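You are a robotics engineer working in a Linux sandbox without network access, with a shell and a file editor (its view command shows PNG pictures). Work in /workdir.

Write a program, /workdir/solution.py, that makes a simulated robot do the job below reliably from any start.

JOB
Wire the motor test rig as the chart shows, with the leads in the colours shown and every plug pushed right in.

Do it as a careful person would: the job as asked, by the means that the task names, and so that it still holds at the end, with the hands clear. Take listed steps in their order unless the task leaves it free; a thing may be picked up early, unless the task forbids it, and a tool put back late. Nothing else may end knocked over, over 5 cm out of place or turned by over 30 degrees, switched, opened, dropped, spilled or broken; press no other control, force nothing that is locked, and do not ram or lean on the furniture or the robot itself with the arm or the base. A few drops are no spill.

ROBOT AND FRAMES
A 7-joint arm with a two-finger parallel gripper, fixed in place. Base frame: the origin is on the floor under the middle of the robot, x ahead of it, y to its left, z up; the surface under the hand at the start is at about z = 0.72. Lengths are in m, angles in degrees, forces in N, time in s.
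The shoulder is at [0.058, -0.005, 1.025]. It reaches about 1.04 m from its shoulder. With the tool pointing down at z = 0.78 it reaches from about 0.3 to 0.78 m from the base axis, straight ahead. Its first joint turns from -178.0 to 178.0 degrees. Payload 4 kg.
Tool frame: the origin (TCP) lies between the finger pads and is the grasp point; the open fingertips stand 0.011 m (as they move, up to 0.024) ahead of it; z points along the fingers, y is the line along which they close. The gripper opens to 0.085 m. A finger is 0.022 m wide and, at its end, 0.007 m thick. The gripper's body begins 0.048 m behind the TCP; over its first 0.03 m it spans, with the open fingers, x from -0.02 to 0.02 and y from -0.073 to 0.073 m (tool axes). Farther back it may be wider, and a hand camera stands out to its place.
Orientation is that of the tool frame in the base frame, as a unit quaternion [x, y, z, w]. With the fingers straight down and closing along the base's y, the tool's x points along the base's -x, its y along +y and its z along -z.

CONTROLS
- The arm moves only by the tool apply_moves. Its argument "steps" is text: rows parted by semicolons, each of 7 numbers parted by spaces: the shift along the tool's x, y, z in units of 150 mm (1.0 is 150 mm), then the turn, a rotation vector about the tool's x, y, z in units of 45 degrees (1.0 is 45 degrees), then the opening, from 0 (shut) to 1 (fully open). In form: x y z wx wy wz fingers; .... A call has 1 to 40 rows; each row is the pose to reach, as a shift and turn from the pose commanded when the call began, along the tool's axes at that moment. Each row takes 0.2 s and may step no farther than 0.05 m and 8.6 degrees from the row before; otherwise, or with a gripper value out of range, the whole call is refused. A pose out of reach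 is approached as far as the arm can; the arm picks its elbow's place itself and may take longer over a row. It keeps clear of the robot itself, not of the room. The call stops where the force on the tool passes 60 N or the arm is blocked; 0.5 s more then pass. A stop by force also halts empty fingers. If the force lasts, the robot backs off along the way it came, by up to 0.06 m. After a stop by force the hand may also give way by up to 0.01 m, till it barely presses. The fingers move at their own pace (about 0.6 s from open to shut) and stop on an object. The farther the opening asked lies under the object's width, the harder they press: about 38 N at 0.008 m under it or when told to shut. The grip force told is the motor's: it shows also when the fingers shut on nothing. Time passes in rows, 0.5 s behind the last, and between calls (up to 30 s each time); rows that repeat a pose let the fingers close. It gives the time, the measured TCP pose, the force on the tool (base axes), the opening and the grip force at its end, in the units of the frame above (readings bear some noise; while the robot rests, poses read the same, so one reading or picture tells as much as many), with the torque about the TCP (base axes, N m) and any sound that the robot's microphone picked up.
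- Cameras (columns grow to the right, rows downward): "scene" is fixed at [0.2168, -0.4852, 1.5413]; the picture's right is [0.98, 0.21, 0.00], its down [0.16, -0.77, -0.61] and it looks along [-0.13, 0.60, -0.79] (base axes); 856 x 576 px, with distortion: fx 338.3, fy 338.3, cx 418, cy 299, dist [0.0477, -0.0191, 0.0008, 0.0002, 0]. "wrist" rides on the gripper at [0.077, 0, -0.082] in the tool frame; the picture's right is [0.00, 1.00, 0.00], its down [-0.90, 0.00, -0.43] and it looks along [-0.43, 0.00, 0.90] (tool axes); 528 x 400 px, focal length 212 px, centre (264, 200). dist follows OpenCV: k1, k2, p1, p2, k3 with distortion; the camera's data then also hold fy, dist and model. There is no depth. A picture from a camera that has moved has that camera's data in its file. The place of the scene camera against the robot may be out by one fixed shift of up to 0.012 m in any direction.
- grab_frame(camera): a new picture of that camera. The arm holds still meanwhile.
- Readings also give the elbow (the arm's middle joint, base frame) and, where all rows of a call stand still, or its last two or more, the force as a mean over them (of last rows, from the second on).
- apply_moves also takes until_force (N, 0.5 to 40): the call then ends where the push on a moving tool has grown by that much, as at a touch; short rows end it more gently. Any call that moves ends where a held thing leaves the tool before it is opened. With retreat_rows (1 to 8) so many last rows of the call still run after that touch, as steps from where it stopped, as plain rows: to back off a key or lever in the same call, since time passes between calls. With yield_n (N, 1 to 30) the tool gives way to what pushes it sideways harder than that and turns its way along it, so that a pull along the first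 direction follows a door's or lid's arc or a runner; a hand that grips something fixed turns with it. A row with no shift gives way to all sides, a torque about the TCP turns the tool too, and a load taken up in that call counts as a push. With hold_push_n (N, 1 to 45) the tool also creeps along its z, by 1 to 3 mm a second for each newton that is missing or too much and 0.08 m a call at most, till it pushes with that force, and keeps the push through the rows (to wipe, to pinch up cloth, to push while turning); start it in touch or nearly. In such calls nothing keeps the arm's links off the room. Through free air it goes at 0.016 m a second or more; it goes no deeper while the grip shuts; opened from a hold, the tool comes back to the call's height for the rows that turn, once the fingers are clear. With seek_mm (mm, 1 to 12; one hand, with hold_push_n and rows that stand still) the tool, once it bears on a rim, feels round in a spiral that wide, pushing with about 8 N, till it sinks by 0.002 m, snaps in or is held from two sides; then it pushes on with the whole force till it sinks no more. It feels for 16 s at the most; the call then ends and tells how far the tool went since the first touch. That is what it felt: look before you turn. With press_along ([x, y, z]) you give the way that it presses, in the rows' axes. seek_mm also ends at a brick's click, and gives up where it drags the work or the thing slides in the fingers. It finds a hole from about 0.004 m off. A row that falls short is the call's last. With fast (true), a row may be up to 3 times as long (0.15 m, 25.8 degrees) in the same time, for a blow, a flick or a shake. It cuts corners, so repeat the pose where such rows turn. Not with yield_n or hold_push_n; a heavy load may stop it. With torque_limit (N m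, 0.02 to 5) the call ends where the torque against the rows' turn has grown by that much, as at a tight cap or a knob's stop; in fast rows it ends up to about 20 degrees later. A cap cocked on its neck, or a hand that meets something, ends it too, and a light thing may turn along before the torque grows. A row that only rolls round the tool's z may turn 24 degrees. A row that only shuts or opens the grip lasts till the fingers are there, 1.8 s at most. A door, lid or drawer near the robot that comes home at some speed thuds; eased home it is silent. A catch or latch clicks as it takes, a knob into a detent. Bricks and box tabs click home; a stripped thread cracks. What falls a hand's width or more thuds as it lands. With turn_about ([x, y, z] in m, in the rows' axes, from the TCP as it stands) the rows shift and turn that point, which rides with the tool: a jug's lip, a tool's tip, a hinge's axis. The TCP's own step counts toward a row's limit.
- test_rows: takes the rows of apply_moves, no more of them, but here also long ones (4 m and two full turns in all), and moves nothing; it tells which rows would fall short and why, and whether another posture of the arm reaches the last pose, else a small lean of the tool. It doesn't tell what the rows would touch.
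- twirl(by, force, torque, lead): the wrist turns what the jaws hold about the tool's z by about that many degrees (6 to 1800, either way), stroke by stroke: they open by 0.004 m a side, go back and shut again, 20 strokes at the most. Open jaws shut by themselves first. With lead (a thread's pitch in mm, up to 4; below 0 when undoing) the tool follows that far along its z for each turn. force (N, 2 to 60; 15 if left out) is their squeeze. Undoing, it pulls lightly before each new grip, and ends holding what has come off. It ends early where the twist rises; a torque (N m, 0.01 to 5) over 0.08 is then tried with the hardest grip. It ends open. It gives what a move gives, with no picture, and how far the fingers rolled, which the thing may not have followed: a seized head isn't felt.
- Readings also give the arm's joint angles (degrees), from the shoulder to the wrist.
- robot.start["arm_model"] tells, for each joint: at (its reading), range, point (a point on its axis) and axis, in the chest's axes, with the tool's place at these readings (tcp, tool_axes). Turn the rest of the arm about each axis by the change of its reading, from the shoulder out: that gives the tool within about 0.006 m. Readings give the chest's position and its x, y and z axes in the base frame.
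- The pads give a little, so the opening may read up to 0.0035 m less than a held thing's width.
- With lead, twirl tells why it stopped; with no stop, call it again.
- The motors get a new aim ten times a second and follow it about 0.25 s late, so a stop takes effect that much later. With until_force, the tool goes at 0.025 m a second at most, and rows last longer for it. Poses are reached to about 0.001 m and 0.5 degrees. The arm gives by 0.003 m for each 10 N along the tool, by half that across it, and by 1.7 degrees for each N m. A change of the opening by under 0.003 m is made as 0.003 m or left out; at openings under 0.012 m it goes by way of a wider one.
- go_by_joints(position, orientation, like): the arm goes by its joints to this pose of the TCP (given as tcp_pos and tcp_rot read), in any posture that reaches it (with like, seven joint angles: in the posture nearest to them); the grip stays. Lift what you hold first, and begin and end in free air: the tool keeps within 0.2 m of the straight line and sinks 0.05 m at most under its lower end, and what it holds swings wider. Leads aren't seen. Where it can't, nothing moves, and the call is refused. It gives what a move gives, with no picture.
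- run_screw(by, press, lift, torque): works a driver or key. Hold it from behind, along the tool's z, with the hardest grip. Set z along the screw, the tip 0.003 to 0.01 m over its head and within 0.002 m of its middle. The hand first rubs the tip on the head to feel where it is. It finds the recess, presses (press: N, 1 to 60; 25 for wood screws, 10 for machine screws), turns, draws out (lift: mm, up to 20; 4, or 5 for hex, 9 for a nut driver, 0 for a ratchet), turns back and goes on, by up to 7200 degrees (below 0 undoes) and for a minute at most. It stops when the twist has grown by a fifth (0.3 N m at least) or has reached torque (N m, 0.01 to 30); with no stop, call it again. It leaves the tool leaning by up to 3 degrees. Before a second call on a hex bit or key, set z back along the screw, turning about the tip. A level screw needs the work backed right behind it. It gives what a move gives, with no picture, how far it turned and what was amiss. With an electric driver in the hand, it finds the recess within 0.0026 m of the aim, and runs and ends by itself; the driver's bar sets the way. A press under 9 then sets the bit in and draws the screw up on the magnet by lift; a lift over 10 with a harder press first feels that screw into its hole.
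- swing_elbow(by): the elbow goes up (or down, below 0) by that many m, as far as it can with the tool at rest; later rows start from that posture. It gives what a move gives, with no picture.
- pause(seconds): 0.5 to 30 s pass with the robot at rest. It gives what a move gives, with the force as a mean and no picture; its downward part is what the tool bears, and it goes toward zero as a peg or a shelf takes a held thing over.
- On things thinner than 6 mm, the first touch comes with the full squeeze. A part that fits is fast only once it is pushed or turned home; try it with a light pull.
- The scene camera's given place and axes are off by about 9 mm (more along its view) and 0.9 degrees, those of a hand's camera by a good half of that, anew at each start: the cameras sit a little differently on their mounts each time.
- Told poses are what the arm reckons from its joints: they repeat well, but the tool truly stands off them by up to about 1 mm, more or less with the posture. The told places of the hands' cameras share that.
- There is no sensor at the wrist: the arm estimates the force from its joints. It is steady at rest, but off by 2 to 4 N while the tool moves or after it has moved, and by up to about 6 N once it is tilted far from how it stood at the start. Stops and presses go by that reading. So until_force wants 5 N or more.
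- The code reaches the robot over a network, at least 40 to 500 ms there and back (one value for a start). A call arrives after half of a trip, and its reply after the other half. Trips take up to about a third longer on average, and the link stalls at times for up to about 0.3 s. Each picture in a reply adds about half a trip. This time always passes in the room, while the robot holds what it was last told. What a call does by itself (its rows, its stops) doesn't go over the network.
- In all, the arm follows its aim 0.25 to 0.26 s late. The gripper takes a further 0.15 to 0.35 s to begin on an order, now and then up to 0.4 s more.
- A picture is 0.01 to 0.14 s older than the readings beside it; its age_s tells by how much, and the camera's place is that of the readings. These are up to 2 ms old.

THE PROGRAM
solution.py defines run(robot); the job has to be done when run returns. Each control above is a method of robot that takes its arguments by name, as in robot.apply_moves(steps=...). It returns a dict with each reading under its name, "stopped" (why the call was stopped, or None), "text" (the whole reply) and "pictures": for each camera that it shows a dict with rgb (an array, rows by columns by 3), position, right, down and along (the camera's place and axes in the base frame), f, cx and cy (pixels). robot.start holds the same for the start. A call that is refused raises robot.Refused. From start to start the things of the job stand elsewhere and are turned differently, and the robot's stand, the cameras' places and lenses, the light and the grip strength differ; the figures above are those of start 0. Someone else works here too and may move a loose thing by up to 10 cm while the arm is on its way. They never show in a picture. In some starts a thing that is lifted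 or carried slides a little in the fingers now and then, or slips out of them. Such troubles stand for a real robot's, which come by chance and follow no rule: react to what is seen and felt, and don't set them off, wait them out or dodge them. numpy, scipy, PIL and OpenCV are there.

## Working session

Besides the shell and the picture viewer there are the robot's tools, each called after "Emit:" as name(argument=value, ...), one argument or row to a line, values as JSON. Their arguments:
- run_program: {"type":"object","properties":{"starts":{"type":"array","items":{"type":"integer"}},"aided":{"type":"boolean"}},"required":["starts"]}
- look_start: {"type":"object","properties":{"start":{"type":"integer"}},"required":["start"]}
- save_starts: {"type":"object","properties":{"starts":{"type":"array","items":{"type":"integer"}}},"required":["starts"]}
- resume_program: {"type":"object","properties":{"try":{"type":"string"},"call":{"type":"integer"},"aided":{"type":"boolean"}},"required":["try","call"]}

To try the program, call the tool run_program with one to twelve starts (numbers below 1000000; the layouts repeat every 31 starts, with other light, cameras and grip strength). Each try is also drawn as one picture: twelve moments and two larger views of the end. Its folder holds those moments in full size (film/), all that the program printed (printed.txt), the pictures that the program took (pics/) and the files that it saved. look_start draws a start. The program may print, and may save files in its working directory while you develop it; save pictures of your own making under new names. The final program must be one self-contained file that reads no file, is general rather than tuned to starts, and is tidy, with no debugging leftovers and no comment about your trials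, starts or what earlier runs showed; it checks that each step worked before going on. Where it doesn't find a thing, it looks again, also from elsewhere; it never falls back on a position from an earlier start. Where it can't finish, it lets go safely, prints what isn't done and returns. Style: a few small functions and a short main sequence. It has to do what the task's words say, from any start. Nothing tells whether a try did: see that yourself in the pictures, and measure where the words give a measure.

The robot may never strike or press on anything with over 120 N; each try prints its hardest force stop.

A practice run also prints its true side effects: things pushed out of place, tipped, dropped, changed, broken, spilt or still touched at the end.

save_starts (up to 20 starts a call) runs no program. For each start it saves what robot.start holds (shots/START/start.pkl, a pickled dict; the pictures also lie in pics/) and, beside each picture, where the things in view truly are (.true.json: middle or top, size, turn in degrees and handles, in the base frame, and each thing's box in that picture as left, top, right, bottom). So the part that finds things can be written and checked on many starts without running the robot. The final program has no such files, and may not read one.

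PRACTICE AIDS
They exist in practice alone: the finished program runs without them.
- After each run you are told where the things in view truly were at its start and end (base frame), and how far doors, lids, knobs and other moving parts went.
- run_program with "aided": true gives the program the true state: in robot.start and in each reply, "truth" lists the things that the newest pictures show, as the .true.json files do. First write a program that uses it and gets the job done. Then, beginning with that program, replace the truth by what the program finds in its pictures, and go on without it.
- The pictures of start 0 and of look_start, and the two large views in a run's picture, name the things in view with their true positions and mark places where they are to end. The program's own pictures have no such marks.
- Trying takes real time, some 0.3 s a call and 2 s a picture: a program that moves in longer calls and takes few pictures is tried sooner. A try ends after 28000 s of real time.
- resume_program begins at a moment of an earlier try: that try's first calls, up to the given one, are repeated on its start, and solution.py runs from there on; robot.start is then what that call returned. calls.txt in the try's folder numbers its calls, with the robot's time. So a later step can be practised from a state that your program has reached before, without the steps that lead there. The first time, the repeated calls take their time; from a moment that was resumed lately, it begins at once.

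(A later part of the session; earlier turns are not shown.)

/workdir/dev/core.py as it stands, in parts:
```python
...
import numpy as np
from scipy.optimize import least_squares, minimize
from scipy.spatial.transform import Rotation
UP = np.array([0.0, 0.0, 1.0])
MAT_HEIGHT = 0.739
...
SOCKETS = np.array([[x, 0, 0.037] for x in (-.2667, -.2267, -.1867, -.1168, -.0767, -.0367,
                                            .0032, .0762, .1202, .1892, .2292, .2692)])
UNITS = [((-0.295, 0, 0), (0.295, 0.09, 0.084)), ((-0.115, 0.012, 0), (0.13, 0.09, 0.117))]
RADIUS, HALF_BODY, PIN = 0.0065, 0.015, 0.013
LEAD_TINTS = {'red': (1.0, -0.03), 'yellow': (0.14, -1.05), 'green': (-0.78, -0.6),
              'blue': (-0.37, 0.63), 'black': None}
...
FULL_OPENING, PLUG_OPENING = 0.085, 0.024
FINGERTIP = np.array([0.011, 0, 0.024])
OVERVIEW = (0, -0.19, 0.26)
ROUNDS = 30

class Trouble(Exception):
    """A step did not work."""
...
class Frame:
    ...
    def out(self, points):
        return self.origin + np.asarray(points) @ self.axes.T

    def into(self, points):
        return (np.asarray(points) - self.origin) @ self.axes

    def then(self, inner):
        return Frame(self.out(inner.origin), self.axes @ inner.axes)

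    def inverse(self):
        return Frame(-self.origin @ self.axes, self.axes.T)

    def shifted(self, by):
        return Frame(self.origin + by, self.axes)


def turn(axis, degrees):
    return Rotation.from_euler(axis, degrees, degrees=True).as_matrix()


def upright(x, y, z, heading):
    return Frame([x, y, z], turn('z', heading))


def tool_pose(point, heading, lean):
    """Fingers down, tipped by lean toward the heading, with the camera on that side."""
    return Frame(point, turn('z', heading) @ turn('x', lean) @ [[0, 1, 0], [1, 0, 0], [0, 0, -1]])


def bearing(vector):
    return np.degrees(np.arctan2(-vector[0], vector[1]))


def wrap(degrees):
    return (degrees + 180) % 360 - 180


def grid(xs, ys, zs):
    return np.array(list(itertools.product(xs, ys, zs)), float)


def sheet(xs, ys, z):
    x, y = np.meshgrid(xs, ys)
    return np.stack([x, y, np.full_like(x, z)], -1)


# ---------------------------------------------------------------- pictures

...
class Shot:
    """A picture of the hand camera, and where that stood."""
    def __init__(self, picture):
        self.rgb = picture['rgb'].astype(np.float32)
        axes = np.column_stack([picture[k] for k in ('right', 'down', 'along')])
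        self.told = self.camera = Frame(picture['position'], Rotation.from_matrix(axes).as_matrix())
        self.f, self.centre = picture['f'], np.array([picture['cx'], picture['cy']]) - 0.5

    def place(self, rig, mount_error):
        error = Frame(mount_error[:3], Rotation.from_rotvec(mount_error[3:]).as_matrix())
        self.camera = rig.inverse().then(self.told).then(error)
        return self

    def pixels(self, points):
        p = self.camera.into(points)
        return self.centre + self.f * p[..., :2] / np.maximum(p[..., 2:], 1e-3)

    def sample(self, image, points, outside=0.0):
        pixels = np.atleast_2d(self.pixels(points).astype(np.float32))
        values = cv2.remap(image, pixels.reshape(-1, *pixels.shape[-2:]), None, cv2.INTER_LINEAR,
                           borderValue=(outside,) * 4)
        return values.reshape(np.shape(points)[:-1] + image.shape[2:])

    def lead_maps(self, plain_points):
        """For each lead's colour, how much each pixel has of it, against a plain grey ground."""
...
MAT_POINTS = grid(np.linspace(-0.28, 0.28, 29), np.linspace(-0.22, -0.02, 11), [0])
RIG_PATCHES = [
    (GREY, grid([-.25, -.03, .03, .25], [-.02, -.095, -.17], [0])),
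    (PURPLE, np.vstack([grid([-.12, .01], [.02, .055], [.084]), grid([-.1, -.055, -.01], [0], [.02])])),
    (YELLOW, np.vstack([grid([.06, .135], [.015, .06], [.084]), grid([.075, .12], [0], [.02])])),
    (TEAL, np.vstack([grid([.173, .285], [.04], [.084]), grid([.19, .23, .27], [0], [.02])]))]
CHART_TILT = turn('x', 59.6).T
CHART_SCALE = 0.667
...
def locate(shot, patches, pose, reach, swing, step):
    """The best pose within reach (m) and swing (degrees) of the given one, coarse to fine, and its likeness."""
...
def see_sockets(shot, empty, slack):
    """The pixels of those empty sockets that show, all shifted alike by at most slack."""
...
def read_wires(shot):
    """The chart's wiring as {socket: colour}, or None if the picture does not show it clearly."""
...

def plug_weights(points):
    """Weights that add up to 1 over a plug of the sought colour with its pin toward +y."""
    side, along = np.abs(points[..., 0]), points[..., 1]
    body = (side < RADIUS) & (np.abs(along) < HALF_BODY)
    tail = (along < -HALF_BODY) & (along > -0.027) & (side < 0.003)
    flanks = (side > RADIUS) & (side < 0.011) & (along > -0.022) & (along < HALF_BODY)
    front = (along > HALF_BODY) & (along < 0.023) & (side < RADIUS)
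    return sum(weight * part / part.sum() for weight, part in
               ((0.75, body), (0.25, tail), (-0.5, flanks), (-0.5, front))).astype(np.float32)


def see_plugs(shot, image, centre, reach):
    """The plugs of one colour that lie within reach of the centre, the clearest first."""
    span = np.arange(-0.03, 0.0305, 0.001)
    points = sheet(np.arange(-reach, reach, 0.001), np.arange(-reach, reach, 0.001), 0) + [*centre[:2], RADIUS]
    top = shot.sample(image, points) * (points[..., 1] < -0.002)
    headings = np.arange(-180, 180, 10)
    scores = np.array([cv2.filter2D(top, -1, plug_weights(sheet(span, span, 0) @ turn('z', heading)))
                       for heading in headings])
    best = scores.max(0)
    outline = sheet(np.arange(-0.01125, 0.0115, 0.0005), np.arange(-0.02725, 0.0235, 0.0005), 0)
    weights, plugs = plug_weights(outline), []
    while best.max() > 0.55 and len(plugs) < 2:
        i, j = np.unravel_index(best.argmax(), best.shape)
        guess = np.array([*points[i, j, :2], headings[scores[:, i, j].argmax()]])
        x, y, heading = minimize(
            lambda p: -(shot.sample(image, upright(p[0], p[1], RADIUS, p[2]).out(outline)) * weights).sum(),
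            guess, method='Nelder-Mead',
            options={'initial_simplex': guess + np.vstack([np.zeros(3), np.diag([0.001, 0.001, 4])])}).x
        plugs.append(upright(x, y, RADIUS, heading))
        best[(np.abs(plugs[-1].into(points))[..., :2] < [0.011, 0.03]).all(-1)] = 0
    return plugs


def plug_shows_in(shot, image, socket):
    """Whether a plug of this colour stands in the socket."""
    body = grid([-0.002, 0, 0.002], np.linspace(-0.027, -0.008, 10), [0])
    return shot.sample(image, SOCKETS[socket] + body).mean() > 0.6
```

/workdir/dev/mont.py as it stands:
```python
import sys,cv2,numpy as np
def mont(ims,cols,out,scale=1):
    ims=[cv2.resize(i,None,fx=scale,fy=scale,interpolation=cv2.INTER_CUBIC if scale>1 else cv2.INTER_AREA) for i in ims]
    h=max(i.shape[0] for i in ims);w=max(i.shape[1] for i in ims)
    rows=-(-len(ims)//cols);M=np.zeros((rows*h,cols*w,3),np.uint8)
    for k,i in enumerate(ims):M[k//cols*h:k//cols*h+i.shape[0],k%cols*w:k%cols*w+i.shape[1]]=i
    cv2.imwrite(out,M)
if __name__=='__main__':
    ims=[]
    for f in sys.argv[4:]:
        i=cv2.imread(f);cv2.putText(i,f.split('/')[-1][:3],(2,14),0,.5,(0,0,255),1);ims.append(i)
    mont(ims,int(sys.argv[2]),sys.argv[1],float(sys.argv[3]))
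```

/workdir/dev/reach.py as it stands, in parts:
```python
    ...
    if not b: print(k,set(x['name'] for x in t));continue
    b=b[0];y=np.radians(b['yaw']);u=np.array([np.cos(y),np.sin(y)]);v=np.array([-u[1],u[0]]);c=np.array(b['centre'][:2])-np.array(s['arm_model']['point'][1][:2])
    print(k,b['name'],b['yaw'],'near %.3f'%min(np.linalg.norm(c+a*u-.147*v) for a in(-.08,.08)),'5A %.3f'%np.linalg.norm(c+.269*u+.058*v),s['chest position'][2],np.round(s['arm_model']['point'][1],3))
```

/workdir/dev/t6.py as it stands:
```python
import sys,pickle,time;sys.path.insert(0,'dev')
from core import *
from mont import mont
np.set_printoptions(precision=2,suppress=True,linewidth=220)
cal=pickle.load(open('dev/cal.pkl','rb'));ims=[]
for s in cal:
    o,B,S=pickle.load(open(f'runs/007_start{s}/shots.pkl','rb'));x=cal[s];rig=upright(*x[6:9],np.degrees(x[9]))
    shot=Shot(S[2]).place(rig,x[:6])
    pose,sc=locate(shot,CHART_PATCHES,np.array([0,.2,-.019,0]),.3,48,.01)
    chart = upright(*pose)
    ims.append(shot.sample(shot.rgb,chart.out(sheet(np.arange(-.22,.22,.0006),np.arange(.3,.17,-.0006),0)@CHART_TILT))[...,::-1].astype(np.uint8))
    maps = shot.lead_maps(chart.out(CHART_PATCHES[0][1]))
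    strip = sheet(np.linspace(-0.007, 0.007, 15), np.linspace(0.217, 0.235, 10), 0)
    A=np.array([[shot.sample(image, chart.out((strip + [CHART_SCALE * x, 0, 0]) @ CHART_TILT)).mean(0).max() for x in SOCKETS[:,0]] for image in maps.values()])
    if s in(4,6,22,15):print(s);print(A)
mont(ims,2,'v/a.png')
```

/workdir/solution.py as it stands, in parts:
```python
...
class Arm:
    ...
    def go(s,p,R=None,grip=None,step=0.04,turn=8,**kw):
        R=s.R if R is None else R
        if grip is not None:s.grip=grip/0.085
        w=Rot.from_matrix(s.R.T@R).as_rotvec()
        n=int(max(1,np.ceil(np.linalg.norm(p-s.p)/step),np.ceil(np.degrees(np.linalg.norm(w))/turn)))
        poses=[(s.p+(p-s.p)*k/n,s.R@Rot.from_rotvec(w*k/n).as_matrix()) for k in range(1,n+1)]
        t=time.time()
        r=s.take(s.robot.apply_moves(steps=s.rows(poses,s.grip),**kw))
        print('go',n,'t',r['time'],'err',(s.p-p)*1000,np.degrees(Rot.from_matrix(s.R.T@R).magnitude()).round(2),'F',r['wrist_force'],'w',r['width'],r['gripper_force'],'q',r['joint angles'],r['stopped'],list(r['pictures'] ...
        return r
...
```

View /workdir/v/a.png

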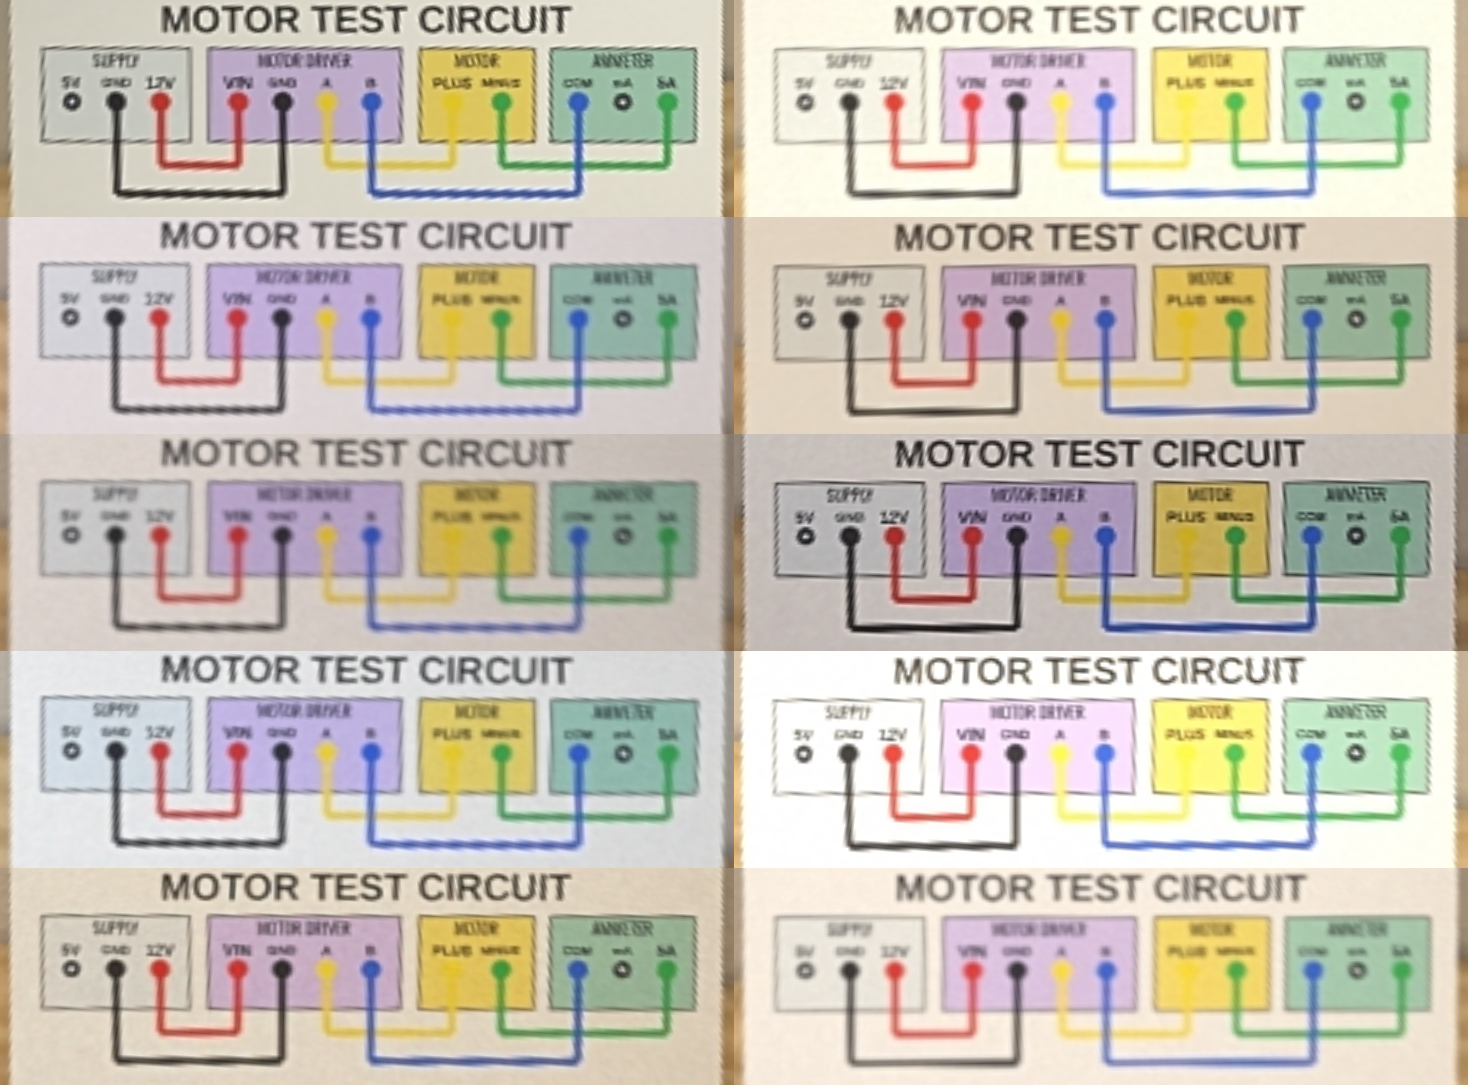

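```bash
cd /workdir; sed -i 's/np.linspace(-0.007, 0.007, 15), np.linspace(0.217, 0.235, 10)/np.linspace(-0.004, 0.004, 9), np.linspace(0.206, 0.243, 20)/' dev/t6.py dev/core.py; sed -i 's/if s in(4,6,22,15):print(s);print(A)/used=[A[4,1],A[0,2],A[0,3],A[4,4],A[1,5],A[3,6],A[1,7],A[2,8],A[3,9],A[2,11]];print(s,np.array(used),A[:,[0,10]].max(0),A[1,8],read_wires(shot) is not None)/' dev/t6.py; python dev/t6.py
```

```text
2 [0.98 0.98 0.97 0.92 0.75 0.94 0.98 0.81 0.99 0.98] [0.25 0.2 ] 0.31204182 True
4 [0.83 0.76 0.77 0.72 0.44 0.58 0.83 0.37 0.86 0.89] [0.15 0.13] 0.2087181 True
6 [0.9  0.83 0.7  0.71 0.46 0.81 0.85 0.41 0.87 0.74] [0.11 0.13] 0.21784404 True
8 [0.92 0.86 0.81 0.83 0.48 0.74 0.91 0.49 0.9  0.9 ] [0.16 0.15] 0.28773913 True
15 [0.71 0.61 0.54 0.48 0.3  0.52 0.8  0.29 0.61 0.63] [0.06 0.09] 0.31728855 False
17 [0.98 0.97 0.95 0.93 0.72 0.97 0.99 0.82 0.99 0.97] [0.26 0.21] 0.26143026 True
20 [0.88 0.8  0.68 0.72 0.42 0.83 0.87 0.39 0.82 0.76] [0.1  0.13] 0.29212803 True
22 [0.86 0.79 0.89 0.79 0.56 0.62 0.87 0.4  0.7  0.83] [0.16 0.15] 0.24612817 True
25 [0.91 0.9  0.92 0.89 0.59 0.76 0.9  0.45 0.87 0.86] [0.18 0.18] 0.27635267 True
30 [0.74 0.74 0.57 0.55 0.39 0.53 0.85 0.31 0.67 0.78] [0.09 0.08] 0.34710556 False
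```

```bash
cd /workdir; sed -i 's/np.linspace(0.206, 0.243, 20)/[0.208, 0.21, 0.228, 0.234, 0.236, 0.238, 0.24, 0.242]/' dev/t6.py dev/core.py; python - <<'E'
s=open('dev/core.py').read()
a=s.index("    strip = sheet(np.linspace(-0.004");b=s.index("def plug_weights")
s=s[:a]+'''    terminal = sheet(np.linspace(-0.004, 0.004, 9), [0.208, 0.21, 0.228, 0.234, 0.236, 0.238, 0.24, 0.242], 0)
    terminals = chart.out((terminal + SOCKETS[:, None, None] * [CHART_SCALE, 0, 0]) @ CHART_TILT)
    colours = 2 * list(LEAD_TINTS)
    amounts = np.array([shot.sample(maps[colour], terminals).mean(1).max(1) for colour in colours])
    ends, sockets = linear_sum_assignment(amounts, maximize=True)
    if amounts[ends, sockets].min() < 0.25:
        return None
    return {int(socket): colours[end] for end, socket in zip(ends, sockets)}


'''+s[b:]
s=s.replace("import least_squares, minimize","import least_squares, linear_sum_assignment, minimize")
open('dev/core.py','w').write(s)
E
python dev/t6.py
```

```text
2 [0.98 0.99 0.98 0.98 0.91 0.97 0.97 0.93 0.99 0.99] [0.51 0.43] 0.15594286 True
4 [0.86 0.86 0.85 0.86 0.68 0.78 0.82 0.65 0.9  0.87] [0.32 0.31] 0.119917594 True
6 [0.91 0.88 0.83 0.86 0.72 0.87 0.83 0.71 0.83 0.74] [0.23 0.3 ] 0.11117274 True
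8 [0.96 0.88 0.91 0.91 0.74 0.82 0.89 0.77 0.91 0.89] [0.39 0.35] 0.18457213 True
15 [0.83 0.76 0.76 0.7  0.61 0.71 0.79 0.59 0.69 0.71] [0.15 0.21] 0.21423322 True
17 [1.   0.99 0.97 0.96 0.88 0.97 0.99 0.91 0.99 0.97] [0.49 0.46] 0.13703065 True
20 [0.89 0.85 0.82 0.85 0.7  0.88 0.85 0.68 0.78 0.77] [0.25 0.3 ] 0.18843812 True
22 [0.89 0.88 0.9  0.89 0.74 0.79 0.85 0.69 0.81 0.83] [0.38 0.34] 0.13163544 True
25 [0.95 0.93 0.93 0.94 0.81 0.85 0.87 0.71 0.85 0.88] [0.39 0.37] 0.15272456 True
30 [0.85 0.83 0.73 0.74 0.69 0.72 0.81 0.63 0.76 0.78] [0.23 0.18] 0.2481512 True
```

```bash
cd /workdir; sed -i 's/if amounts\[ends, sockets\].min() < 0.25/if amounts[ends, sockets].min() < 0.35/' dev/core.py; cp dev/core.py dev/part1.py; cat > dev/part2.py <<'E'


# ---------------------------------------------------------------- the hand

class Hand:
    """Moves the gripper and takes pictures, in the rig's frame."""

    def __init__(self, robot):
        self.robot, self.opening = robot, FULL_OPENING
        self.rig, self.mount_error = upright(0, 0, 0, 0), np.zeros(6)
        self.shoulder = np.add(robot.start['chest position'], robot.start['arm_model']['point'][1])
        self.note(robot.start)

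    def note(self, reply):
        self.reply = reply
        self.told = Frame(reply['tcp_pos'], Rotation.from_quat(reply['tcp_rot']).as_matrix())

    @property
    def pose(self):
        return self.rig.inverse().then(self.told)

    def send(self, poses, **options):
        steps = [self.pose.inverse().then(pose) for pose in poses]
        rows = [[*step.origin / 0.15, *Rotation.from_matrix(step.axes).as_rotvec(degrees=True) / 45,
                 self.opening / FULL_OPENING] for step in steps]
        text = ';'.join(' '.join(f'{number:.5f}' for number in row) for row in rows)
        self.note(self.robot.apply_moves(steps=text, **options))

    def twist(self, pose):
        """The bearing of a pose from the shoulder, and how far the wrist is wound from that."""
        outward = bearing(pose.origin - self.rig.into(self.shoulder))
        return np.array([outward, wrap(bearing(pose.axes[:, 0]) - outward)])

    def reaches(self, pose):
        wrist = self.rig.out(pose.out([0, 0, -0.31]))
        return 0.26 < np.linalg.norm(wrist - self.shoulder) < 0.725 and abs(self.twist(pose)[1]) < 150

    def path(self, goal, stride):
        """Poses on the straight way to the goal that never wind the wrist past its end."""
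        start = self.pose
        swing = (self.twist(goal) - self.twist(start)).sum()
        tilt = Rotation.from_matrix(start.axes.T @ turn('z', -swing) @ goal.axes).as_rotvec(degrees=True)
        way = goal.origin - start.origin
        count = int(max(np.linalg.norm(way) / stride, (abs(swing) + np.linalg.norm(tilt)) / 8)) + 1
        return [Frame(start.origin + t * way,
                      turn('z', t * swing) @ start.axes @ Rotation.from_rotvec(t * tilt, degrees=True).as_matrix())
                for t in np.arange(1, count + 1) / count]

    def move(self, goal, stride=0.04):
        for _ in range(3):
            self.send(self.path(goal, stride)[:20])
            if self.reply['stopped']:
                raise Trouble(f"a move was stopped: {self.reply['stopped']}")
            miss = self.pose.inverse().then(goal)
            if np.linalg.norm(miss.origin) < 0.004 and Rotation.from_matrix(miss.axes).magnitude() < 0.04:
                return
        raise Trouble('the arm does not reach a pose')

    def rise(self, height):
        self.move(self.pose.shifted(UP * max(height - self.pose.origin[2], 0)))

    def settle(self):
        self.note(self.robot.pause(seconds=0.5))

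    def grip(self, opening):
        self.opening = opening
        self.send([self.pose])

    def holds_plug(self):
        return self.opening == 0 and 0.0095 < self.reply['width'] < 0.0145

    def unwind(self, pose):
        """Goes to the pose with the elbow on top and the wrist unwound."""
        goal = self.rig.then(pose)
        x, y, _ = goal.origin - self.shoulder
        try:
            self.note(self.robot.go_by_joints(
                position=goal.origin.tolist(), orientation=Rotation.from_matrix(goal.axes).as_quat().tolist(),
                like=[float(np.degrees(np.arctan2(y, x))), 0, 0, 90, 0, 60, 0]))
        except self.robot.Refused:
            self.move(pose)

    def look(self, pose):
        self.move(pose)
        self.settle()
        shot = Shot(self.robot.grab_frame(camera='wrist')['pictures']['wrist'])
        shot.place(self.rig, self.mount_error)
        shot.finger_row = int(shot.pixels(self.pose.out(FINGERTIP))[1])
        return shot


# ---------------------------------------------------------------- finding things

def survey(hand):
    """Finds the rig roughly, looking round from high up."""
    hand.rig = upright(0, 0, 0, 0)
    hand.rise(1.15)
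    for heading in (-65, -110, -20, -155):
        pose = upright(0, 0, 0, heading).then(tool_pose([0, 0.42, 1.17], 0, 25))
        hand.unwind(pose)
        shot = hand.look(pose)
        found, score = locate(shot, RIG_PATCHES, np.array([*shot.camera.origin[:2], MAT_HEIGHT, 0]), 0.5, 180, 0.02)
        if score > 0.35:
            return found
    raise Trouble('the rig is not in sight')


def fit_rig(shots, empty, rig, mount_error):
    """The rig's pose and the error of the camera's mount that best explain the sockets in the pictures."""
    values = np.array([*rig, *mount_error])
    for slack in (0.02, 0.002):
        views = [(shot, see_sockets(shot.place(upright(*values[:4]), values[4:]), empty, slack)) for shot in shots]
        views = [(shot, seen) for shot, seen in views if seen]
        if len(views) < 3:
            raise Trouble('too few sockets are in sight')

        def misfit(v):
            errors = [shot.place(upright(*v[:4]), v[4:]).pixels(SOCKETS[list(seen)]) - list(seen.values())
                      for shot, seen in views]
            return np.concatenate([np.vstack(errors).ravel(), (v[4:] - mount_error) * np.repeat([60, 30], 3),
                                   [(v[2] - MAT_HEIGHT) * 300]])

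        fit = least_squares(misfit, values, loss='soft_l1', f_scale=0.5, x_scale=[1, 1, 1, 200] + [1] * 6)
        values = fit.x
    if np.median(np.abs(fit.fun)) > 0.6:
        raise Trouble('the sockets are not where the rig should have them')
    return values[:4], values[4:]


def find_rig(hand, empty):
    """Sets the hand's frame to the rig and calibrates the camera on its sockets."""
    rough = survey(hand)
    hand.rig = upright(*rough)
    shots = [hand.look(tool_pose(OVERVIEW, 0, 15))]
    for x, heading in ((-0.2, 0), (-0.12, -55), (0, 0), (0.1, 55), (0.2, 0)):
        shots.append(hand.look(tool_pose([x, -0.125, 0.11], heading, 15)))
    rig, hand.mount_error = fit_rig(shots, empty, rough, hand.mount_error)
    hand.rig = upright(*rig)


def read_chart(hand):
    for x, z, heading in ((0, 0.38, 0), (-0.1, 0.42, 10), (0.1, 0.42, -10)):
        wiring = read_wires(hand.look(tool_pose([x, -0.08, z], heading, 45)))
        if wiring:
            return wiring
    raise Trouble('the chart cannot be read')


def loose_lead_maps(shot, filled):
    """The lead maps without the fingers and the plugs that stand in sockets."""
    keep = np.ones(shot.rgb.shape[:2], np.float32)
    keep[shot.finger_row - 4:] = 0
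    for socket in filled:
        corners = shot.pixels(SOCKETS[socket] + grid([-0.009, 0.009], [-0.04, 0], [-0.008, 0.008]))
        cv2.fillConvexPoly(keep, cv2.convexHull(corners.round().astype(np.int32)), 0)
    return {colour: image * keep for colour, image in shot.lead_maps(MAT_POINTS).items()}


def clutter(shot, maps, points):
    """How much of the mat at these points is covered by leads."""
    return shot.sample(np.max(list(maps.values()), 0), points).mean(-1)


def find_plugs(hand, shot, colour, filled):
    """The loose plugs of a colour in the overview or, failing that, in views from elsewhere."""
    for x, y in ((-0.17, -0.14), (0.17, -0.14), (-0.17, -0.26), (0.17, -0.26), (None, None)):
        plugs = see_plugs(shot, loose_lead_maps(shot, filled)[colour], (0, -0.14), (0.4, 0.14))
        if plugs:
            return plugs
        if x is None:
            raise Trouble(f'no loose {colour} plug is in sight')
        shot = hand.look(tool_pose([x, y, 0.22], 0, 10))


# ---------------------------------------------------------------- handling plugs

def hand_outline(opening):
    """Points on the gripper and its camera, in the tool's frame."""
    points = [grid([0.054, 0.1], [-0.025, 0, 0.025], [-0.072, -0.093])]
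    for back in np.arange(-0.024, 0.13, 0.008):
        wide = np.interp(back, [-0.024, 0.008, 0.027, 0.068, 0.09],
                         [*(opening / 2 + np.array([0.007, 0.008, 0.032])), 0.062 + 0.12 * opening, 0.045])
        deep = np.interp(back, [0.008, 0.03, 0.07, 0.08], [0.011, 0.02, 0.02, 0.04])
        points.append(grid([-deep, 0, deep], np.linspace(-wide, wide, 9), [-back]))
    return np.vstack(points)


def clearance(points, filled):
    """The least distance of the points from the units and the plugs that stand in them."""
    boxes = UNITS + [((x - RADIUS, -0.05, 0), (x + RADIUS, 0, z + RADIUS)) for x, _, z in SOCKETS[list(filled)]]
    return min(np.linalg.norm(points - np.clip(points, low, high), axis=1).min() for low, high in boxes)


def grip_for(lean):
    """The tool in the frame of a held plug: fingertips just over the mat and behind the body's front."""
    c, s = np.cos(np.radians(lean)), np.sin(np.radians(lean))
    half_width, _, length = FINGERTIP
    return tool_pose([0, HALF_BODY - 0.004 - length * s - half_width * c,
                      0.001 - RADIUS + length * c + half_width * s], 0, lean)


def seat(grip, socket):
    """The tool's pose when the held plug is home in the socket."""
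    return grip.shifted(SOCKETS[socket] - [0, HALF_BODY, 0])


def plan_grasp(hand, shot, maps, plug, socket, filled):
    """The best way to take the plug: (skew, lean, opening). Closing turns a skewed plug into line."""
    choices = []
    for skew, lean in itertools.product((0, 15, -15, 30, -30, 45, -45, 180, 150, -150, 135, -135), (10, 15, 20, 25, 30)):
        slant = np.radians(min(abs(skew), 180 - abs(skew)))
        opening = PLUG_OPENING + 0.022 * np.tan(slant) + 2 * RADIUS * (1 / np.cos(slant) - 1)
        spot = plug.then(upright(0, 0, 0, skew))
        grasp, home = spot.then(grip_for(lean)), seat(grip_for(lean), socket)
        room = clearance(grasp.out(hand_outline(opening)), filled)
        if room < 0.003 or not all(map(hand.reaches, (grasp, grasp.shifted(0.1 * UP), home, home.shifted(STAND_OFF)))):
            continue
        sides = opening / 2 + np.linspace(-0.001, 0.008, 6)
        under_fingers = spot.out(grid([*sides, *-sides], np.linspace(-0.011, 0.011, 12), [-0.003]))
        cost = abs(skew) / 15 + abs(lean - 17) / 10 + 8 * clutter(shot, maps, under_fingers) + max(0.01 - room, 0) * 200
        choices.append((cost, skew, lean, opening))
    if not choices:
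        raise Trouble('a plug lies where the fingers cannot get at it')
    return min(choices)[1:]


def look_closely(hand, plug, colour, filled):
    """Looks at a plug from straight above, following it if it has been moved."""
    for _ in range(3):
        above = plug.origin
        shot = hand.look(tool_pose([above[0], min(above[1], -0.03) - 0.05, 0.16], 0, 10))
        maps = loose_lead_maps(shot, filled)
        plugs = see_plugs(shot, maps[colour], above, (0.13, 0.13))
        if not plugs:
            break
        plug = min(plugs, key=lambda p: np.linalg.norm(p.origin - above))
        if np.linalg.norm(plug.origin - above) < 0.025:
            return shot, maps, plug
    raise Trouble(f'the {colour} plug is no longer where it was')


def take(hand, plug, colour, socket, filled):
    """Picks a plug up. Gives the tool in the plug's frame, and whether that grip is fit for plugging in."""
    shot, maps, plug = look_closely(hand, plug, colour, filled)
    skew, lean, hand.opening = plan_grasp(hand, shot, maps, plug, socket, filled)
    spot, grip = plug.then(upright(0, 0, 0, skew)), grip_for(lean)
    grasp = spot.then(grip)
    hand.move(grasp.shifted(0.11 * UP))
    hand.move(grasp.shifted(0.018 * UP))
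    hand.send(hand.path(grasp, 0.005), until_force=12)
    hand.grip(0)
    grip.origin[1:] = spot.into(hand.pose.origin)[1:]
    if not hand.holds_plug():
        raise Trouble(f'the fingers did not close on the {colour} plug')
    hand.rise(0.1)
    if not hand.holds_plug():
        raise Trouble(f'the {colour} plug slipped out')
    return grip, abs(skew) <= 30


def lay_down(hand, grip, shot, filled):
    """Lays the held plug on a clear part of the mat nearby, its pin toward the units."""
    spots = grid(np.linspace(-0.24, 0.24, 25), np.linspace(-0.16, -0.09, 8), [RADIUS])
    around = grid(np.linspace(-0.025, 0.025, 17), np.linspace(-0.025, 0.03, 19), [0])
    cost = 3 * clutter(shot, loose_lead_maps(shot, filled), spots[:, None] + around)
    cost += np.linalg.norm(spots - hand.pose.origin, axis=1)
    pose = grip.shifted(spots[cost.argmin()])
    hand.move(pose.shifted(0.07 * UP))
    hand.move(pose.shifted(0.015 * UP))
    hand.send(hand.path(pose, 0.005), until_force=8)
    let_go(hand)


def let_go(hand):
    """Opens the fingers and draws them back along their length."""
    hand.grip(max(PLUG_OPENING, hand.reply['width'] + 0.008))
    hand.move(hand.pose.shifted(-0.05 * hand.pose.axes[:, 2]))


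def push_home(hand, home):
    """Pushes the held plug into the socket before it, feeling for the hole. True once it has snapped in."""
    along = hand.pose.axes[1].round(4).tolist()
    hand.send([hand.pose] * 5, hold_push_n=25, seek_mm=5, press_along=along)
    return 'snap' in str(hand.reply.get('heard'))


def plug_in(hand, grip, socket, filled):
    """Carries the held plug to the socket and pushes it home. False if it does not go in."""
    home = seat(grip, socket)
    shot = hand.look(home.shifted(STAND_OFF))
    if not hand.holds_plug():
        raise Trouble('a plug slipped out on the way')
    seen = see_sockets(shot, [k for k in range(len(SOCKETS)) if k not in filled], 0.002)
    note('sockets', socket, {k: (seen[k] - shot.pixels(SOCKETS[k])).round(1).tolist() for k in seen})
    ready = home.shifted([0, -PIN - 0.005, 0])
    hand.move(ready.shifted([0, -0.005, 0.03]))
    hand.move(ready, 0.015)
    hand.settle()
    hand.send([ready])
    done = push_home(hand, home)
    note('pushed', socket, done, (hand.pose.origin - home.origin) * 1000, Rotation.from_matrix(home.axes.T @ hand.pose.axes).as_rotvec(degrees=True))
    if done:
        let_go(hand)
        return True
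    hand.move(ready.shifted([0, -0.01, 0]), 0.01)
    hand.move(home.shifted(STAND_OFF))
    return False


# ---------------------------------------------------------------- the job

def next_step(hand, shot, wiring, filled):
    """The plug to take next, its colour and its socket. Leads are done one by one, from the units outward."""
    open_sockets = {colour: [k for k in wiring if wiring[k] == colour and k not in filled] for colour in LEAD_TINTS}
    colours = ([colour for colour in open_sockets if len(open_sockets[colour]) == 1]
               or [colour for colour in open_sockets if open_sockets[colour]])
    plugs = {colour: find_plugs(hand, shot, colour, filled) for colour in colours}
    colour = max(colours, key=lambda c: max(plug.origin[1] for plug in plugs[c]))
    plug = max(plugs[colour], key=lambda p: abs(p.origin[1] + 0.12))
    socket = min(open_sockets[colour], key=lambda k: np.linalg.norm(SOCKETS[k] - plug.origin))
    return plug, colour, socket


def overview(hand):
    hand.rise(0.13)
    hand.opening = FULL_OPENING
    pose = tool_pose(OVERVIEW, 0, 15)
    hand.move(pose)
    if np.abs(np.array(hand.reply['joint angles'])[[2, 4]]).max() > 45:
        hand.unwind(pose)
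    return hand.look(pose)


def run(robot):
    hand = Hand(robot)
    find_rig(hand, list(range(len(SOCKETS))))
    wiring, filled = read_chart(hand), set()
    for _ in range(ROUNDS):
        shot = overview(hand)
        maps = shot.lead_maps(MAT_POINTS)
        shown = {k for k in wiring if plug_shows_in(shot, maps[wiring[k]], k)}
        note('filled', filled, shown)
        filled &= shown
        if len(filled) == len(wiring):
            break
        try:
            plug, colour, socket = next_step(hand, shot, wiring, filled)
            grip, fit = take(hand, plug, colour, socket, filled)
            if fit and plug_in(hand, grip, socket, filled):
                filled.add(socket)
            else:
                lay_down(hand, grip, shot, filled)
        except Trouble as trouble:
            print(trouble)
            let_go(hand)
E
python - <<'E'
s=open('dev/part1.py').read()
s=s.replace("ROUNDS = 30","STAND_OFF = np.array([0, -0.095, 0.055])\nROUNDS = 16")
s=s.replace("np.arange(-reach, reach, 0.001), np.arange(-reach, reach, 0.001), 0)","*(np.arange(-r, r, 0.001) for r in reach), 0)")
s=s.replace("        self.f, self.centre = picture['f'], np.array([picture['cx'], picture['cy']]) - 0.5\n","        self.f, self.centre = picture['f'], np.array([picture['cx'], picture['cy']]) - 0.5\n        self.finger_row = len(self.rgb)\n")
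open('dev/part1.py','w').write(s)
E
cat > dev/debug.py <<'E'


# DEBUG
import time as _time, pickle as _pickle
np.set_printoptions(precision=1, suppress=True, linewidth=200)
_log = open('log.txt', 'w'); _n = [0, 0]
def note(*a):
    print(*a, file=_log, flush=True)
class _Spy:
    def __init__(s, robot): s._r = robot; s.start = robot.start; s.Refused = robot.Refused
    def __getattr__(s, name):
        f = getattr(s._r, name)
        def call(**k):
            try: r = f(**k)
            except s._r.Refused as e:
                note('  REFUSED', name, e); raise
            _n[0] += 1
            if name == 'grab_frame':
                _n[1] += 1; note('  #%d pic %d' % (_n[0], _n[1])); return r
            h = _H[0]; p = h.rig.inverse().then(Frame(r['tcp_pos'], Rotation.from_quat(r['tcp_rot']).as_matrix()))
            note('  #%d %s t%.1f' % (_n[0], name[:5], r['time']), p.origin * 1000, 'h%.1f l%.1f' % (bearing(p.axes[:, 0]), np.degrees(np.arcsin(p.axes[2, 0]))),
                 'F', np.array(r['wrist_force']) @ h.rig.axes, 'w%.1f' % (r['width'] * 1000), 'q', np.round(r['joint angles']).astype(int).tolist(),
                 {a: b for a, b in k.items() if a in ('until_force', 'hold_push_n', 'seek_mm')} or '', r.get('heard') or '', r['stopped'] or '')
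            return r
        return call
_H = [None]
_init = Hand.__init__
def _spy_init(s, robot):
    _H[0] = s; _init(s, robot)
Hand.__init__ = _spy_init
def _traced(name, show):
    f = globals()[name]
    def g(*a, **k):
        try: r = f(*a, **k)
        except Trouble as e:
            note('TROUBLE in', name, e); raise
        note(name, show(r, *a)); return r
    globals()[name] = g
_pl = lambda p: np.r_[p.origin * 1000, bearing(p.axes[:, 1])]
_traced('next_step', lambda r, *a: (_pl(r[0]), r[1:]))
_traced('look_closely', lambda r, *a: _pl(r[2]))
_traced('plan_grasp', lambda r, *a: r)
_traced('fit_rig', lambda r, *a: (r[0] * [1000, 1000, 1000, 1], r[1] * 1000))
_traced('take', lambda r, *a: r[0].origin * 1000)
_traced('lay_down', lambda r, *a: '')
_shots = []
_look = Hand.look
def _spy_look(s, *a, **k):
    shot = _look(s, *a, **k)
    _shots.append(dict(n=_n[1], told=(shot.told.origin, shot.told.axes), tool=(s.told.origin, s.told.axes), rig=(s.rig.origin, s.rig.axes), mount=s.mount_error, row=shot.finger_row))
    _pickle.dump(_shots, open('looks.pkl', 'wb'))
    return shot
Hand.look = _spy_look
_run = run
def run(robot):
    _run(_Spy(robot))
E
cat > dev/build.sh <<'E'
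cd /workdir; cat dev/part1.py dev/part2.py > dev/core.py; cat dev/core.py dev/debug.py > solution.py; python -m py_compile solution.py
E
sh dev/build.sh
```

```text
(no output)
```

Emit:
run_program(
  starts=[0],
)

```text
start 0: the program crashed; ended at 49 s after 35 calls; force stops 0; side effects: none; picture: runs/008_start0/film.png
truly, at the start (base frame, m): red test lead middle [0.407, 0.361, 0.742]; red plug middle [0.479, 0.269, 0.746], turned 48.0 degrees; red plug middle [0.507, 0.3, 0.746], turned 48.0 degrees; black test lead middle [0.648, 0.047, 0.742]; black plug middle [0.549, 0.108, 0.746], turned 48.0 degrees; black plug middle [0.577, 0.139, 0.746], turned 48.0 degrees; yellow test lead middle [0.358, 0.305, 0.742]; yellow plug middle [0.43, 0.213, 0.746], turned 48.0 degrees; yellow plug middle [0.458, 0.245, 0.746], turned 48.0 degrees; green test lead middle [0.457, 0.416, 0.742]; green plug middle [0.528, 0.324, 0.746], turned 48.0 degrees; green plug middle [0.556, 0.355, 0.746], turned 48.0 degrees; blue test lead middle [0.697, 0.102, 0.742]; blue plug middle [0.598, 0.163, 0.746], turned 48.0 degrees; blue plug middle [0.626, 0.194, 0.746], turned 48.0 degrees; test rig board middle [0.587, 0.27, 0.787], turned -42.0 degrees
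truly, at the end (base frame, m): red test lead middle [0.407, 0.361, 0.742]; red plug middle [0.479, 0.269, 0.746], turned 48.0 degrees; red plug middle [0.507, 0.3, 0.746], turned 48.0 degrees; black test lead middle [0.648, 0.047, 0.742]; black plug middle [0.549, 0.108, 0.746], turned 48.0 degrees; black plug middle [0.577, 0.139, 0.746], turned 48.0 degrees; yellow test lead middle [0.358, 0.305, 0.742]; yellow plug middle [0.43, 0.213, 0.746], turned 48.0 degrees; yellow plug middle [0.458, 0.245, 0.746], turned 48.0 degrees; green test lead middle [0.457, 0.416, 0.742]; green plug middle [0.528, 0.324, 0.746], turned 48.0 degrees; green plug middle [0.556, 0.355, 0.746], turned 48.0 degrees; blue test lead middle [0.697, 0.102, 0.742]; blue plug middle [0.598, 0.163, 0.746], turned 48.0 degrees; blue plug middle [0.626, 0.194, 0.746], turned 48.0 degrees; test rig board middle [0.587, 0.27, 0.787], turned -42.0 degrees
a plug lies where the fingers cannot get at it
Traceback (most recent call last):
  File "solution.py", line 612, in run
    grip, fit = take(hand, plug, colour, socket, filled)
                ~~~~^^^^^^^^^^^^^^^^^^^^^^^^^^^^^^^^^^^^
  File "solution.py", line 653, in g
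    try: r = f(*a, **k)
             ~^^^^^^^^^
  File "solution.py", line 509, in take
    skew, lean, hand.opening = plan_grasp(hand, shot, maps, plug, socket, filled)
                               ~~~~~~~~~~^^^^^^^^^^^^^^^^^^^^^^^^^^^^^^^^^^^^^^^^
  File "solution.py", line 653, in g
    try: r = f(*a, **k)
             ~^^^^^^^^^
  File "solution.py", line 487, in plan_grasp
    raise Trouble('a plug lies where the fingers cannot get at it')
<run_path>.Trouble: a plug lies where the fingers cannot get at it

During handling of the above exception, another exception occurred:

Traceback (most recent call last):
  File "solution.py", line 675, in run
    _run(_Spy(robot))
    ~~~~^^^^^^^^^^^^^
  File "solution.py", line 619, in run
    let_go(hand)
    ~~~~~~^^^^^^
  File "solution.py", line 540, in let_go
    hand.grip(max(PLUG_OPENING, hand.reply['width'] + 0.008))
    ~~~~~~~~~^^^^^^^^^^^^^^^^^^^^^^^^^^^^^^^^^^^^^^^^^^^^^^^^
  File "solution.py", line 331, in grip
    self.send([self.pose])
    ~~~~~~~~~^^^^^^^^^^^^^
  File "solution.py", line 291, in send
    self.note(self.robot.apply_moves(steps=text, **options))
              ~~~~~~~~~~~~~~~~~~~~~~^^^^^^^^^^^^^^^^^^^^^^^
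  File "solution.py", line 633, in call
    try: r = f(**k)
             ~^^^^^
Refused: 1.09765 is not a number from 0 to 1
```

```bash
cd /workdir; cat runs/008_start0/log.txt; ls runs/008_start0/pics | head -30
```

```text
  #1 apply t1.3 [ 439.7  133.8 1150.2] h90.0 l0.0 F [-1.1  0.  -1. ] w85.3 q [-20, 21, -61, 72, 19, 97, 143]   
  #2 go_by t9.4 [ 380.8  177.3 1170.2] h-65.1 l24.8 F [-0.5  0.9 -1.3] w85.3 q [24, -10, -5, 98, 1, 68, -4]   
  #3 apply t10.2 [ 380.9  177.5 1169.3] h-64.9 l25.3 F [ 0.6  0.7 -0.4] w85.3 q [24, -11, -5, 99, 1, 67, -4]   
  #4 pause t11.3 [ 380.9  177.5 1169.4] h-64.9 l25.3 F [ 0.5  0.6 -0.4] w85.3 q [24, -11, -5, 99, 1, 67, -4]   
  #5 pic 1
  #6 apply t13.9 [  -0.3 -189.9  260.2] h0.0 l15.0 F [-1.3 -1.4 -1.3] w85.3 q [18, 18, 0, 95, -9, 54, 34]   
  #7 pause t15.0 [  -0.9 -190.4  260.4] h0.0 l15.2 F [-1.2 -0.4 -1.4] w85.3 q [18, 18, 0, 95, -9, 53, 34]   
  #8 pic 2
  #9 apply t17.8 [-198.9 -125.7  110. ] h-0.2 l15.0 F [-1.2 -0.5 -0.3] w85.3 q [49, 32, 3, 106, -4, 27, 5]   
  #10 pause t18.9 [-199.1 -125.7  109.7] h0.0 l14.8 F [-1.2 -0.7 -0.4] w85.3 q [49, 32, 3, 106, -4, 27, 5]   
  #11 pic 3
  #12 apply t21.8 [-121.4 -124.6  109.2] h-55.0 l14.9 F [-1.9 -0.6  0.6] w85.3 q [64, 38, 30, 100, -10, 37, -41]   
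  #13 pause t22.8 [-121.3 -124.6  109.5] h-55.0 l14.9 F [-1.8 -0.6  0.7] w85.3 q [64, 38, 30, 100, -10, 37, -41]   
  #14 pic 4
  #15 apply t24.9 [  -0.2 -125.5  110.8] h0.0 l15.1 F [-2.7 -1.1 -0.4] w85.3 q [20, 36, -4, 97, -7, 33, 31]   
  #16 pause t26.0 [   0.2 -125.8  110.6] h-0.2 l15.2 F [-2.2 -0.8 -0.1] w85.3 q [20, 36, -4, 97, -7, 33, 30]   
  #17 pic 5
  #18 apply t28.8 [  99.1 -123.3  109.8] h55.1 l15.0 F [ 0.2 -1.4 -0.6] w85.3 q [-2, 52, -24, 68, 4, 63, 88]   
  #19 pause t29.9 [  99.8 -123.9  109.8] h54.9 l15.0 F [-0.2 -1.  -0.8] w85.3 q [-2, 52, -24, 68, 4, 63, 88]   
  #20 pic 6
  #21 apply t32.0 [ 200.4 -124.4  110. ] h-0.0 l15.3 F [-1.6  0.1  0.4] w85.3 q [0, 50, -8, 70, -5, 50, 45]   
  #22 pause t33.1 [ 199.4 -124.5  110.3] h0.1 l15.2 F [-1.4  0.3  0.6] w85.3 q [0, 50, -8, 70, -5, 50, 46]   
  #23 pic 7
fit_rig (array([641.7, 327.8, 739.1, -41.8]), array([-3.9,  1.7,  3.1,  3.1, 13. ,  0.2]))
  #24 apply t36.8 [  0.5 -79.6 378.6] h0.3 l44.9 F [-0.3  0.4 -0.8] w85.3 q [-6, 16, -27, 94, -25, 35, 46]   
  #25 pause t37.8 [  0.5 -79.9 377.8] h0.3 l44.9 F [-0.3  0.  -0.5] w85.3 q [-6, 16, -27, 94, -25, 35, 46]   
  #26 pic 8
  #27 apply t40.0 [  0.5 -79.9 378.6] h0.3 l44.9 F [-0.3 -0.8 -0.7] w85.3 q [-6, 16, -27, 94, -25, 35, 46]   
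  #28 apply t41.6 [  -0.8 -190.1  260.8] h-0.1 l15.0 F [-0.9 -0.4 -0.1] w85.3 q [5, 19, -16, 95, -2, 53, 29]   
  #29 apply t42.4 [   0.  -190.4  259.3] h-0.1 l14.9 F [-1.3 -0.5 -0.2] w85.3 q [5, 20, -16, 95, -2, 53, 29]   
  #30 pause t43.4 [  -0.  -190.4  259.5] h-0.1 l14.9 F [-1.3 -0.5 -0.3] w85.3 q [5, 20, -16, 95, -2, 53, 29]   
  #31 pic 9
filled set() set()
next_step (array([-87.9, -36.7,   6.5, -90.4]), ('green', 8))
  #32 apply t47.7 [-87.4 -86.7 160.9] h0.1 l10.1 F [ 0.  -0.6 -0.4] w85.3 q [27, 36, -11, 86, 5, 49, 10]   
  #33 pause t48.8 [-87.4 -86.6 160.8] h0.1 l10.1 F [-0.  -0.6 -0.4] w85.3 q [27, 36, -11, 86, 5, 49, 10]   
  #34 pic 10
look_closely [-87.9 -37.2   6.5 -90. ]
TROUBLE in plan_grasp a plug lies where the fingers cannot get at it
TROUBLE in take a plug lies where the fingers cannot get at it
  REFUSED apply_moves 1.09765 is not a number from 0 to 1
000_scene.json
000_scene.png
000_wrist.json
000_wrist.png
006_wrist.json
006_wrist.png
010_wrist.json
010_wrist.png
013_wrist.json
013_wrist.png
017_wrist.json
017_wrist.png
020_wrist.json
020_wrist.png
024_wrist.json
024_wrist.png
027_wrist.json
027_wrist.png
031_wrist.json
031_wrist.png
037_wrist.json
037_wrist.png
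041_wrist.json
041_wrist.png
```

```bash
cd /workdir; cat > dev/load.py <<'E'
import sys,pickle,glob,json,cv2,numpy as np
sys.path.insert(0,'/workdir/dev')
from core import *
from mont import mont
np.set_printoptions(precision=1,suppress=True,linewidth=200)
def load(run,final=False):
    L=pickle.load(open(f'/workdir/runs/{run}/looks.pkl','rb'))
    files=sorted(glob.glob(f'/workdir/runs/{run}/pics/*_wrist.png'),key=lambda f:int(f.split('/')[-1].split('_')[0]))
    out={}
    for l in L:
        if l['n']>=len(files):break
        f=files[l['n']];d=json.load(open(f[:-3]+'json'));d['rgb']=cv2.imread(f)[...,::-1].copy()
        s=Shot(d);s.told=Frame(*l['told']);m=L[-1] if final else l
        s.rig=Frame(*m['rig']);s.mount=m['mount'];s.place(s.rig,s.mount);s.finger_row=l['row'];s.tool=s.rig.inverse().then(Frame(*l['tool']));s.file=f
        out[l['n']]=s
    return out
def bgr(a):return np.ascontiguousarray(np.clip(a,0,255)[...,::-1].astype(np.uint8))
def top(s,z=RADIUS,step=.001,x=(-.36,.36),y=(.02,-.28)):
    return bgr(s.sample(s.rgb,sheet(np.arange(*x,step),np.arange(*y,-step),z)))
E
python - <<'E'
import sys;sys.path.insert(0,'dev')
from load import *
S=load('008_start0',True)
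ims=[]
for z in(.083,.105,.115):
    for n in(1,9,8):
        i=top(S[n],z,.0008,(-.17,.19),(.11,-.02))
        for y in(0,.02,.04,.06,.08):cv2.line(i,(0,int((.11-y)/.0008)),(12,int((.11-y)/.0008)),(0,0,255))
        for x in(-.1,0,.1):cv2.line(i,(int((x+.17)/.0008),0),(int((x+.17)/.0008),12),(0,0,255))
        ims.append(i)
ims+=[bgr(S[n].rgb) for n in(4,5,6)]
a=np.vstack([np.hstack(ims[k:k+3]) for k in(0,3,6)]);b=np.hstack(ims[9:]);a=np.pad(a,((0,0),(0,b.shape[1]-a.shape[1]),(0,0)))
cv2.imwrite('v/a.png',np.vstack([a,b]))
plug=upright(-.088,-.037,RADIUS,-90)
for skew in(0,30,45,55,60):
    r=[]
    for lean in(10,15,20,25,30,35):
        slant=np.radians(skew);o=PLUG_OPENING + 0.022 * np.tan(slant) + 2 * RADIUS * (1 / np.cos(slant) - 1)
        P=plug.then(upright(0,0,0,skew)).then(grip_for(lean)).out(hand_outline(o))
        r.append((round(clearance(P[:12],[])*1000),round(clearance(P[12:],[])*1000)))
    print(skew,round(o*1000),r)
E
```

```text
0 24 [(24, 0), (24, 0), (24, 0), (24, 0), (24, 0), (24, 0)]
30 39 [(0, 0), (5, 0), (12, 0), (18, 0), (24, 0), (29, 0)]
45 51 [(0, 0), (5, 0), (12, 0), (18, 0), (23, 2), (28, 5)]
55 65 [(0, 0), (5, 0), (12, 0), (18, 3), (23, 5), (29, 5)]
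60 75 [(0, 0), (5, 0), (12, 2), (18, 5), (23, 5), (29, 5)]
```

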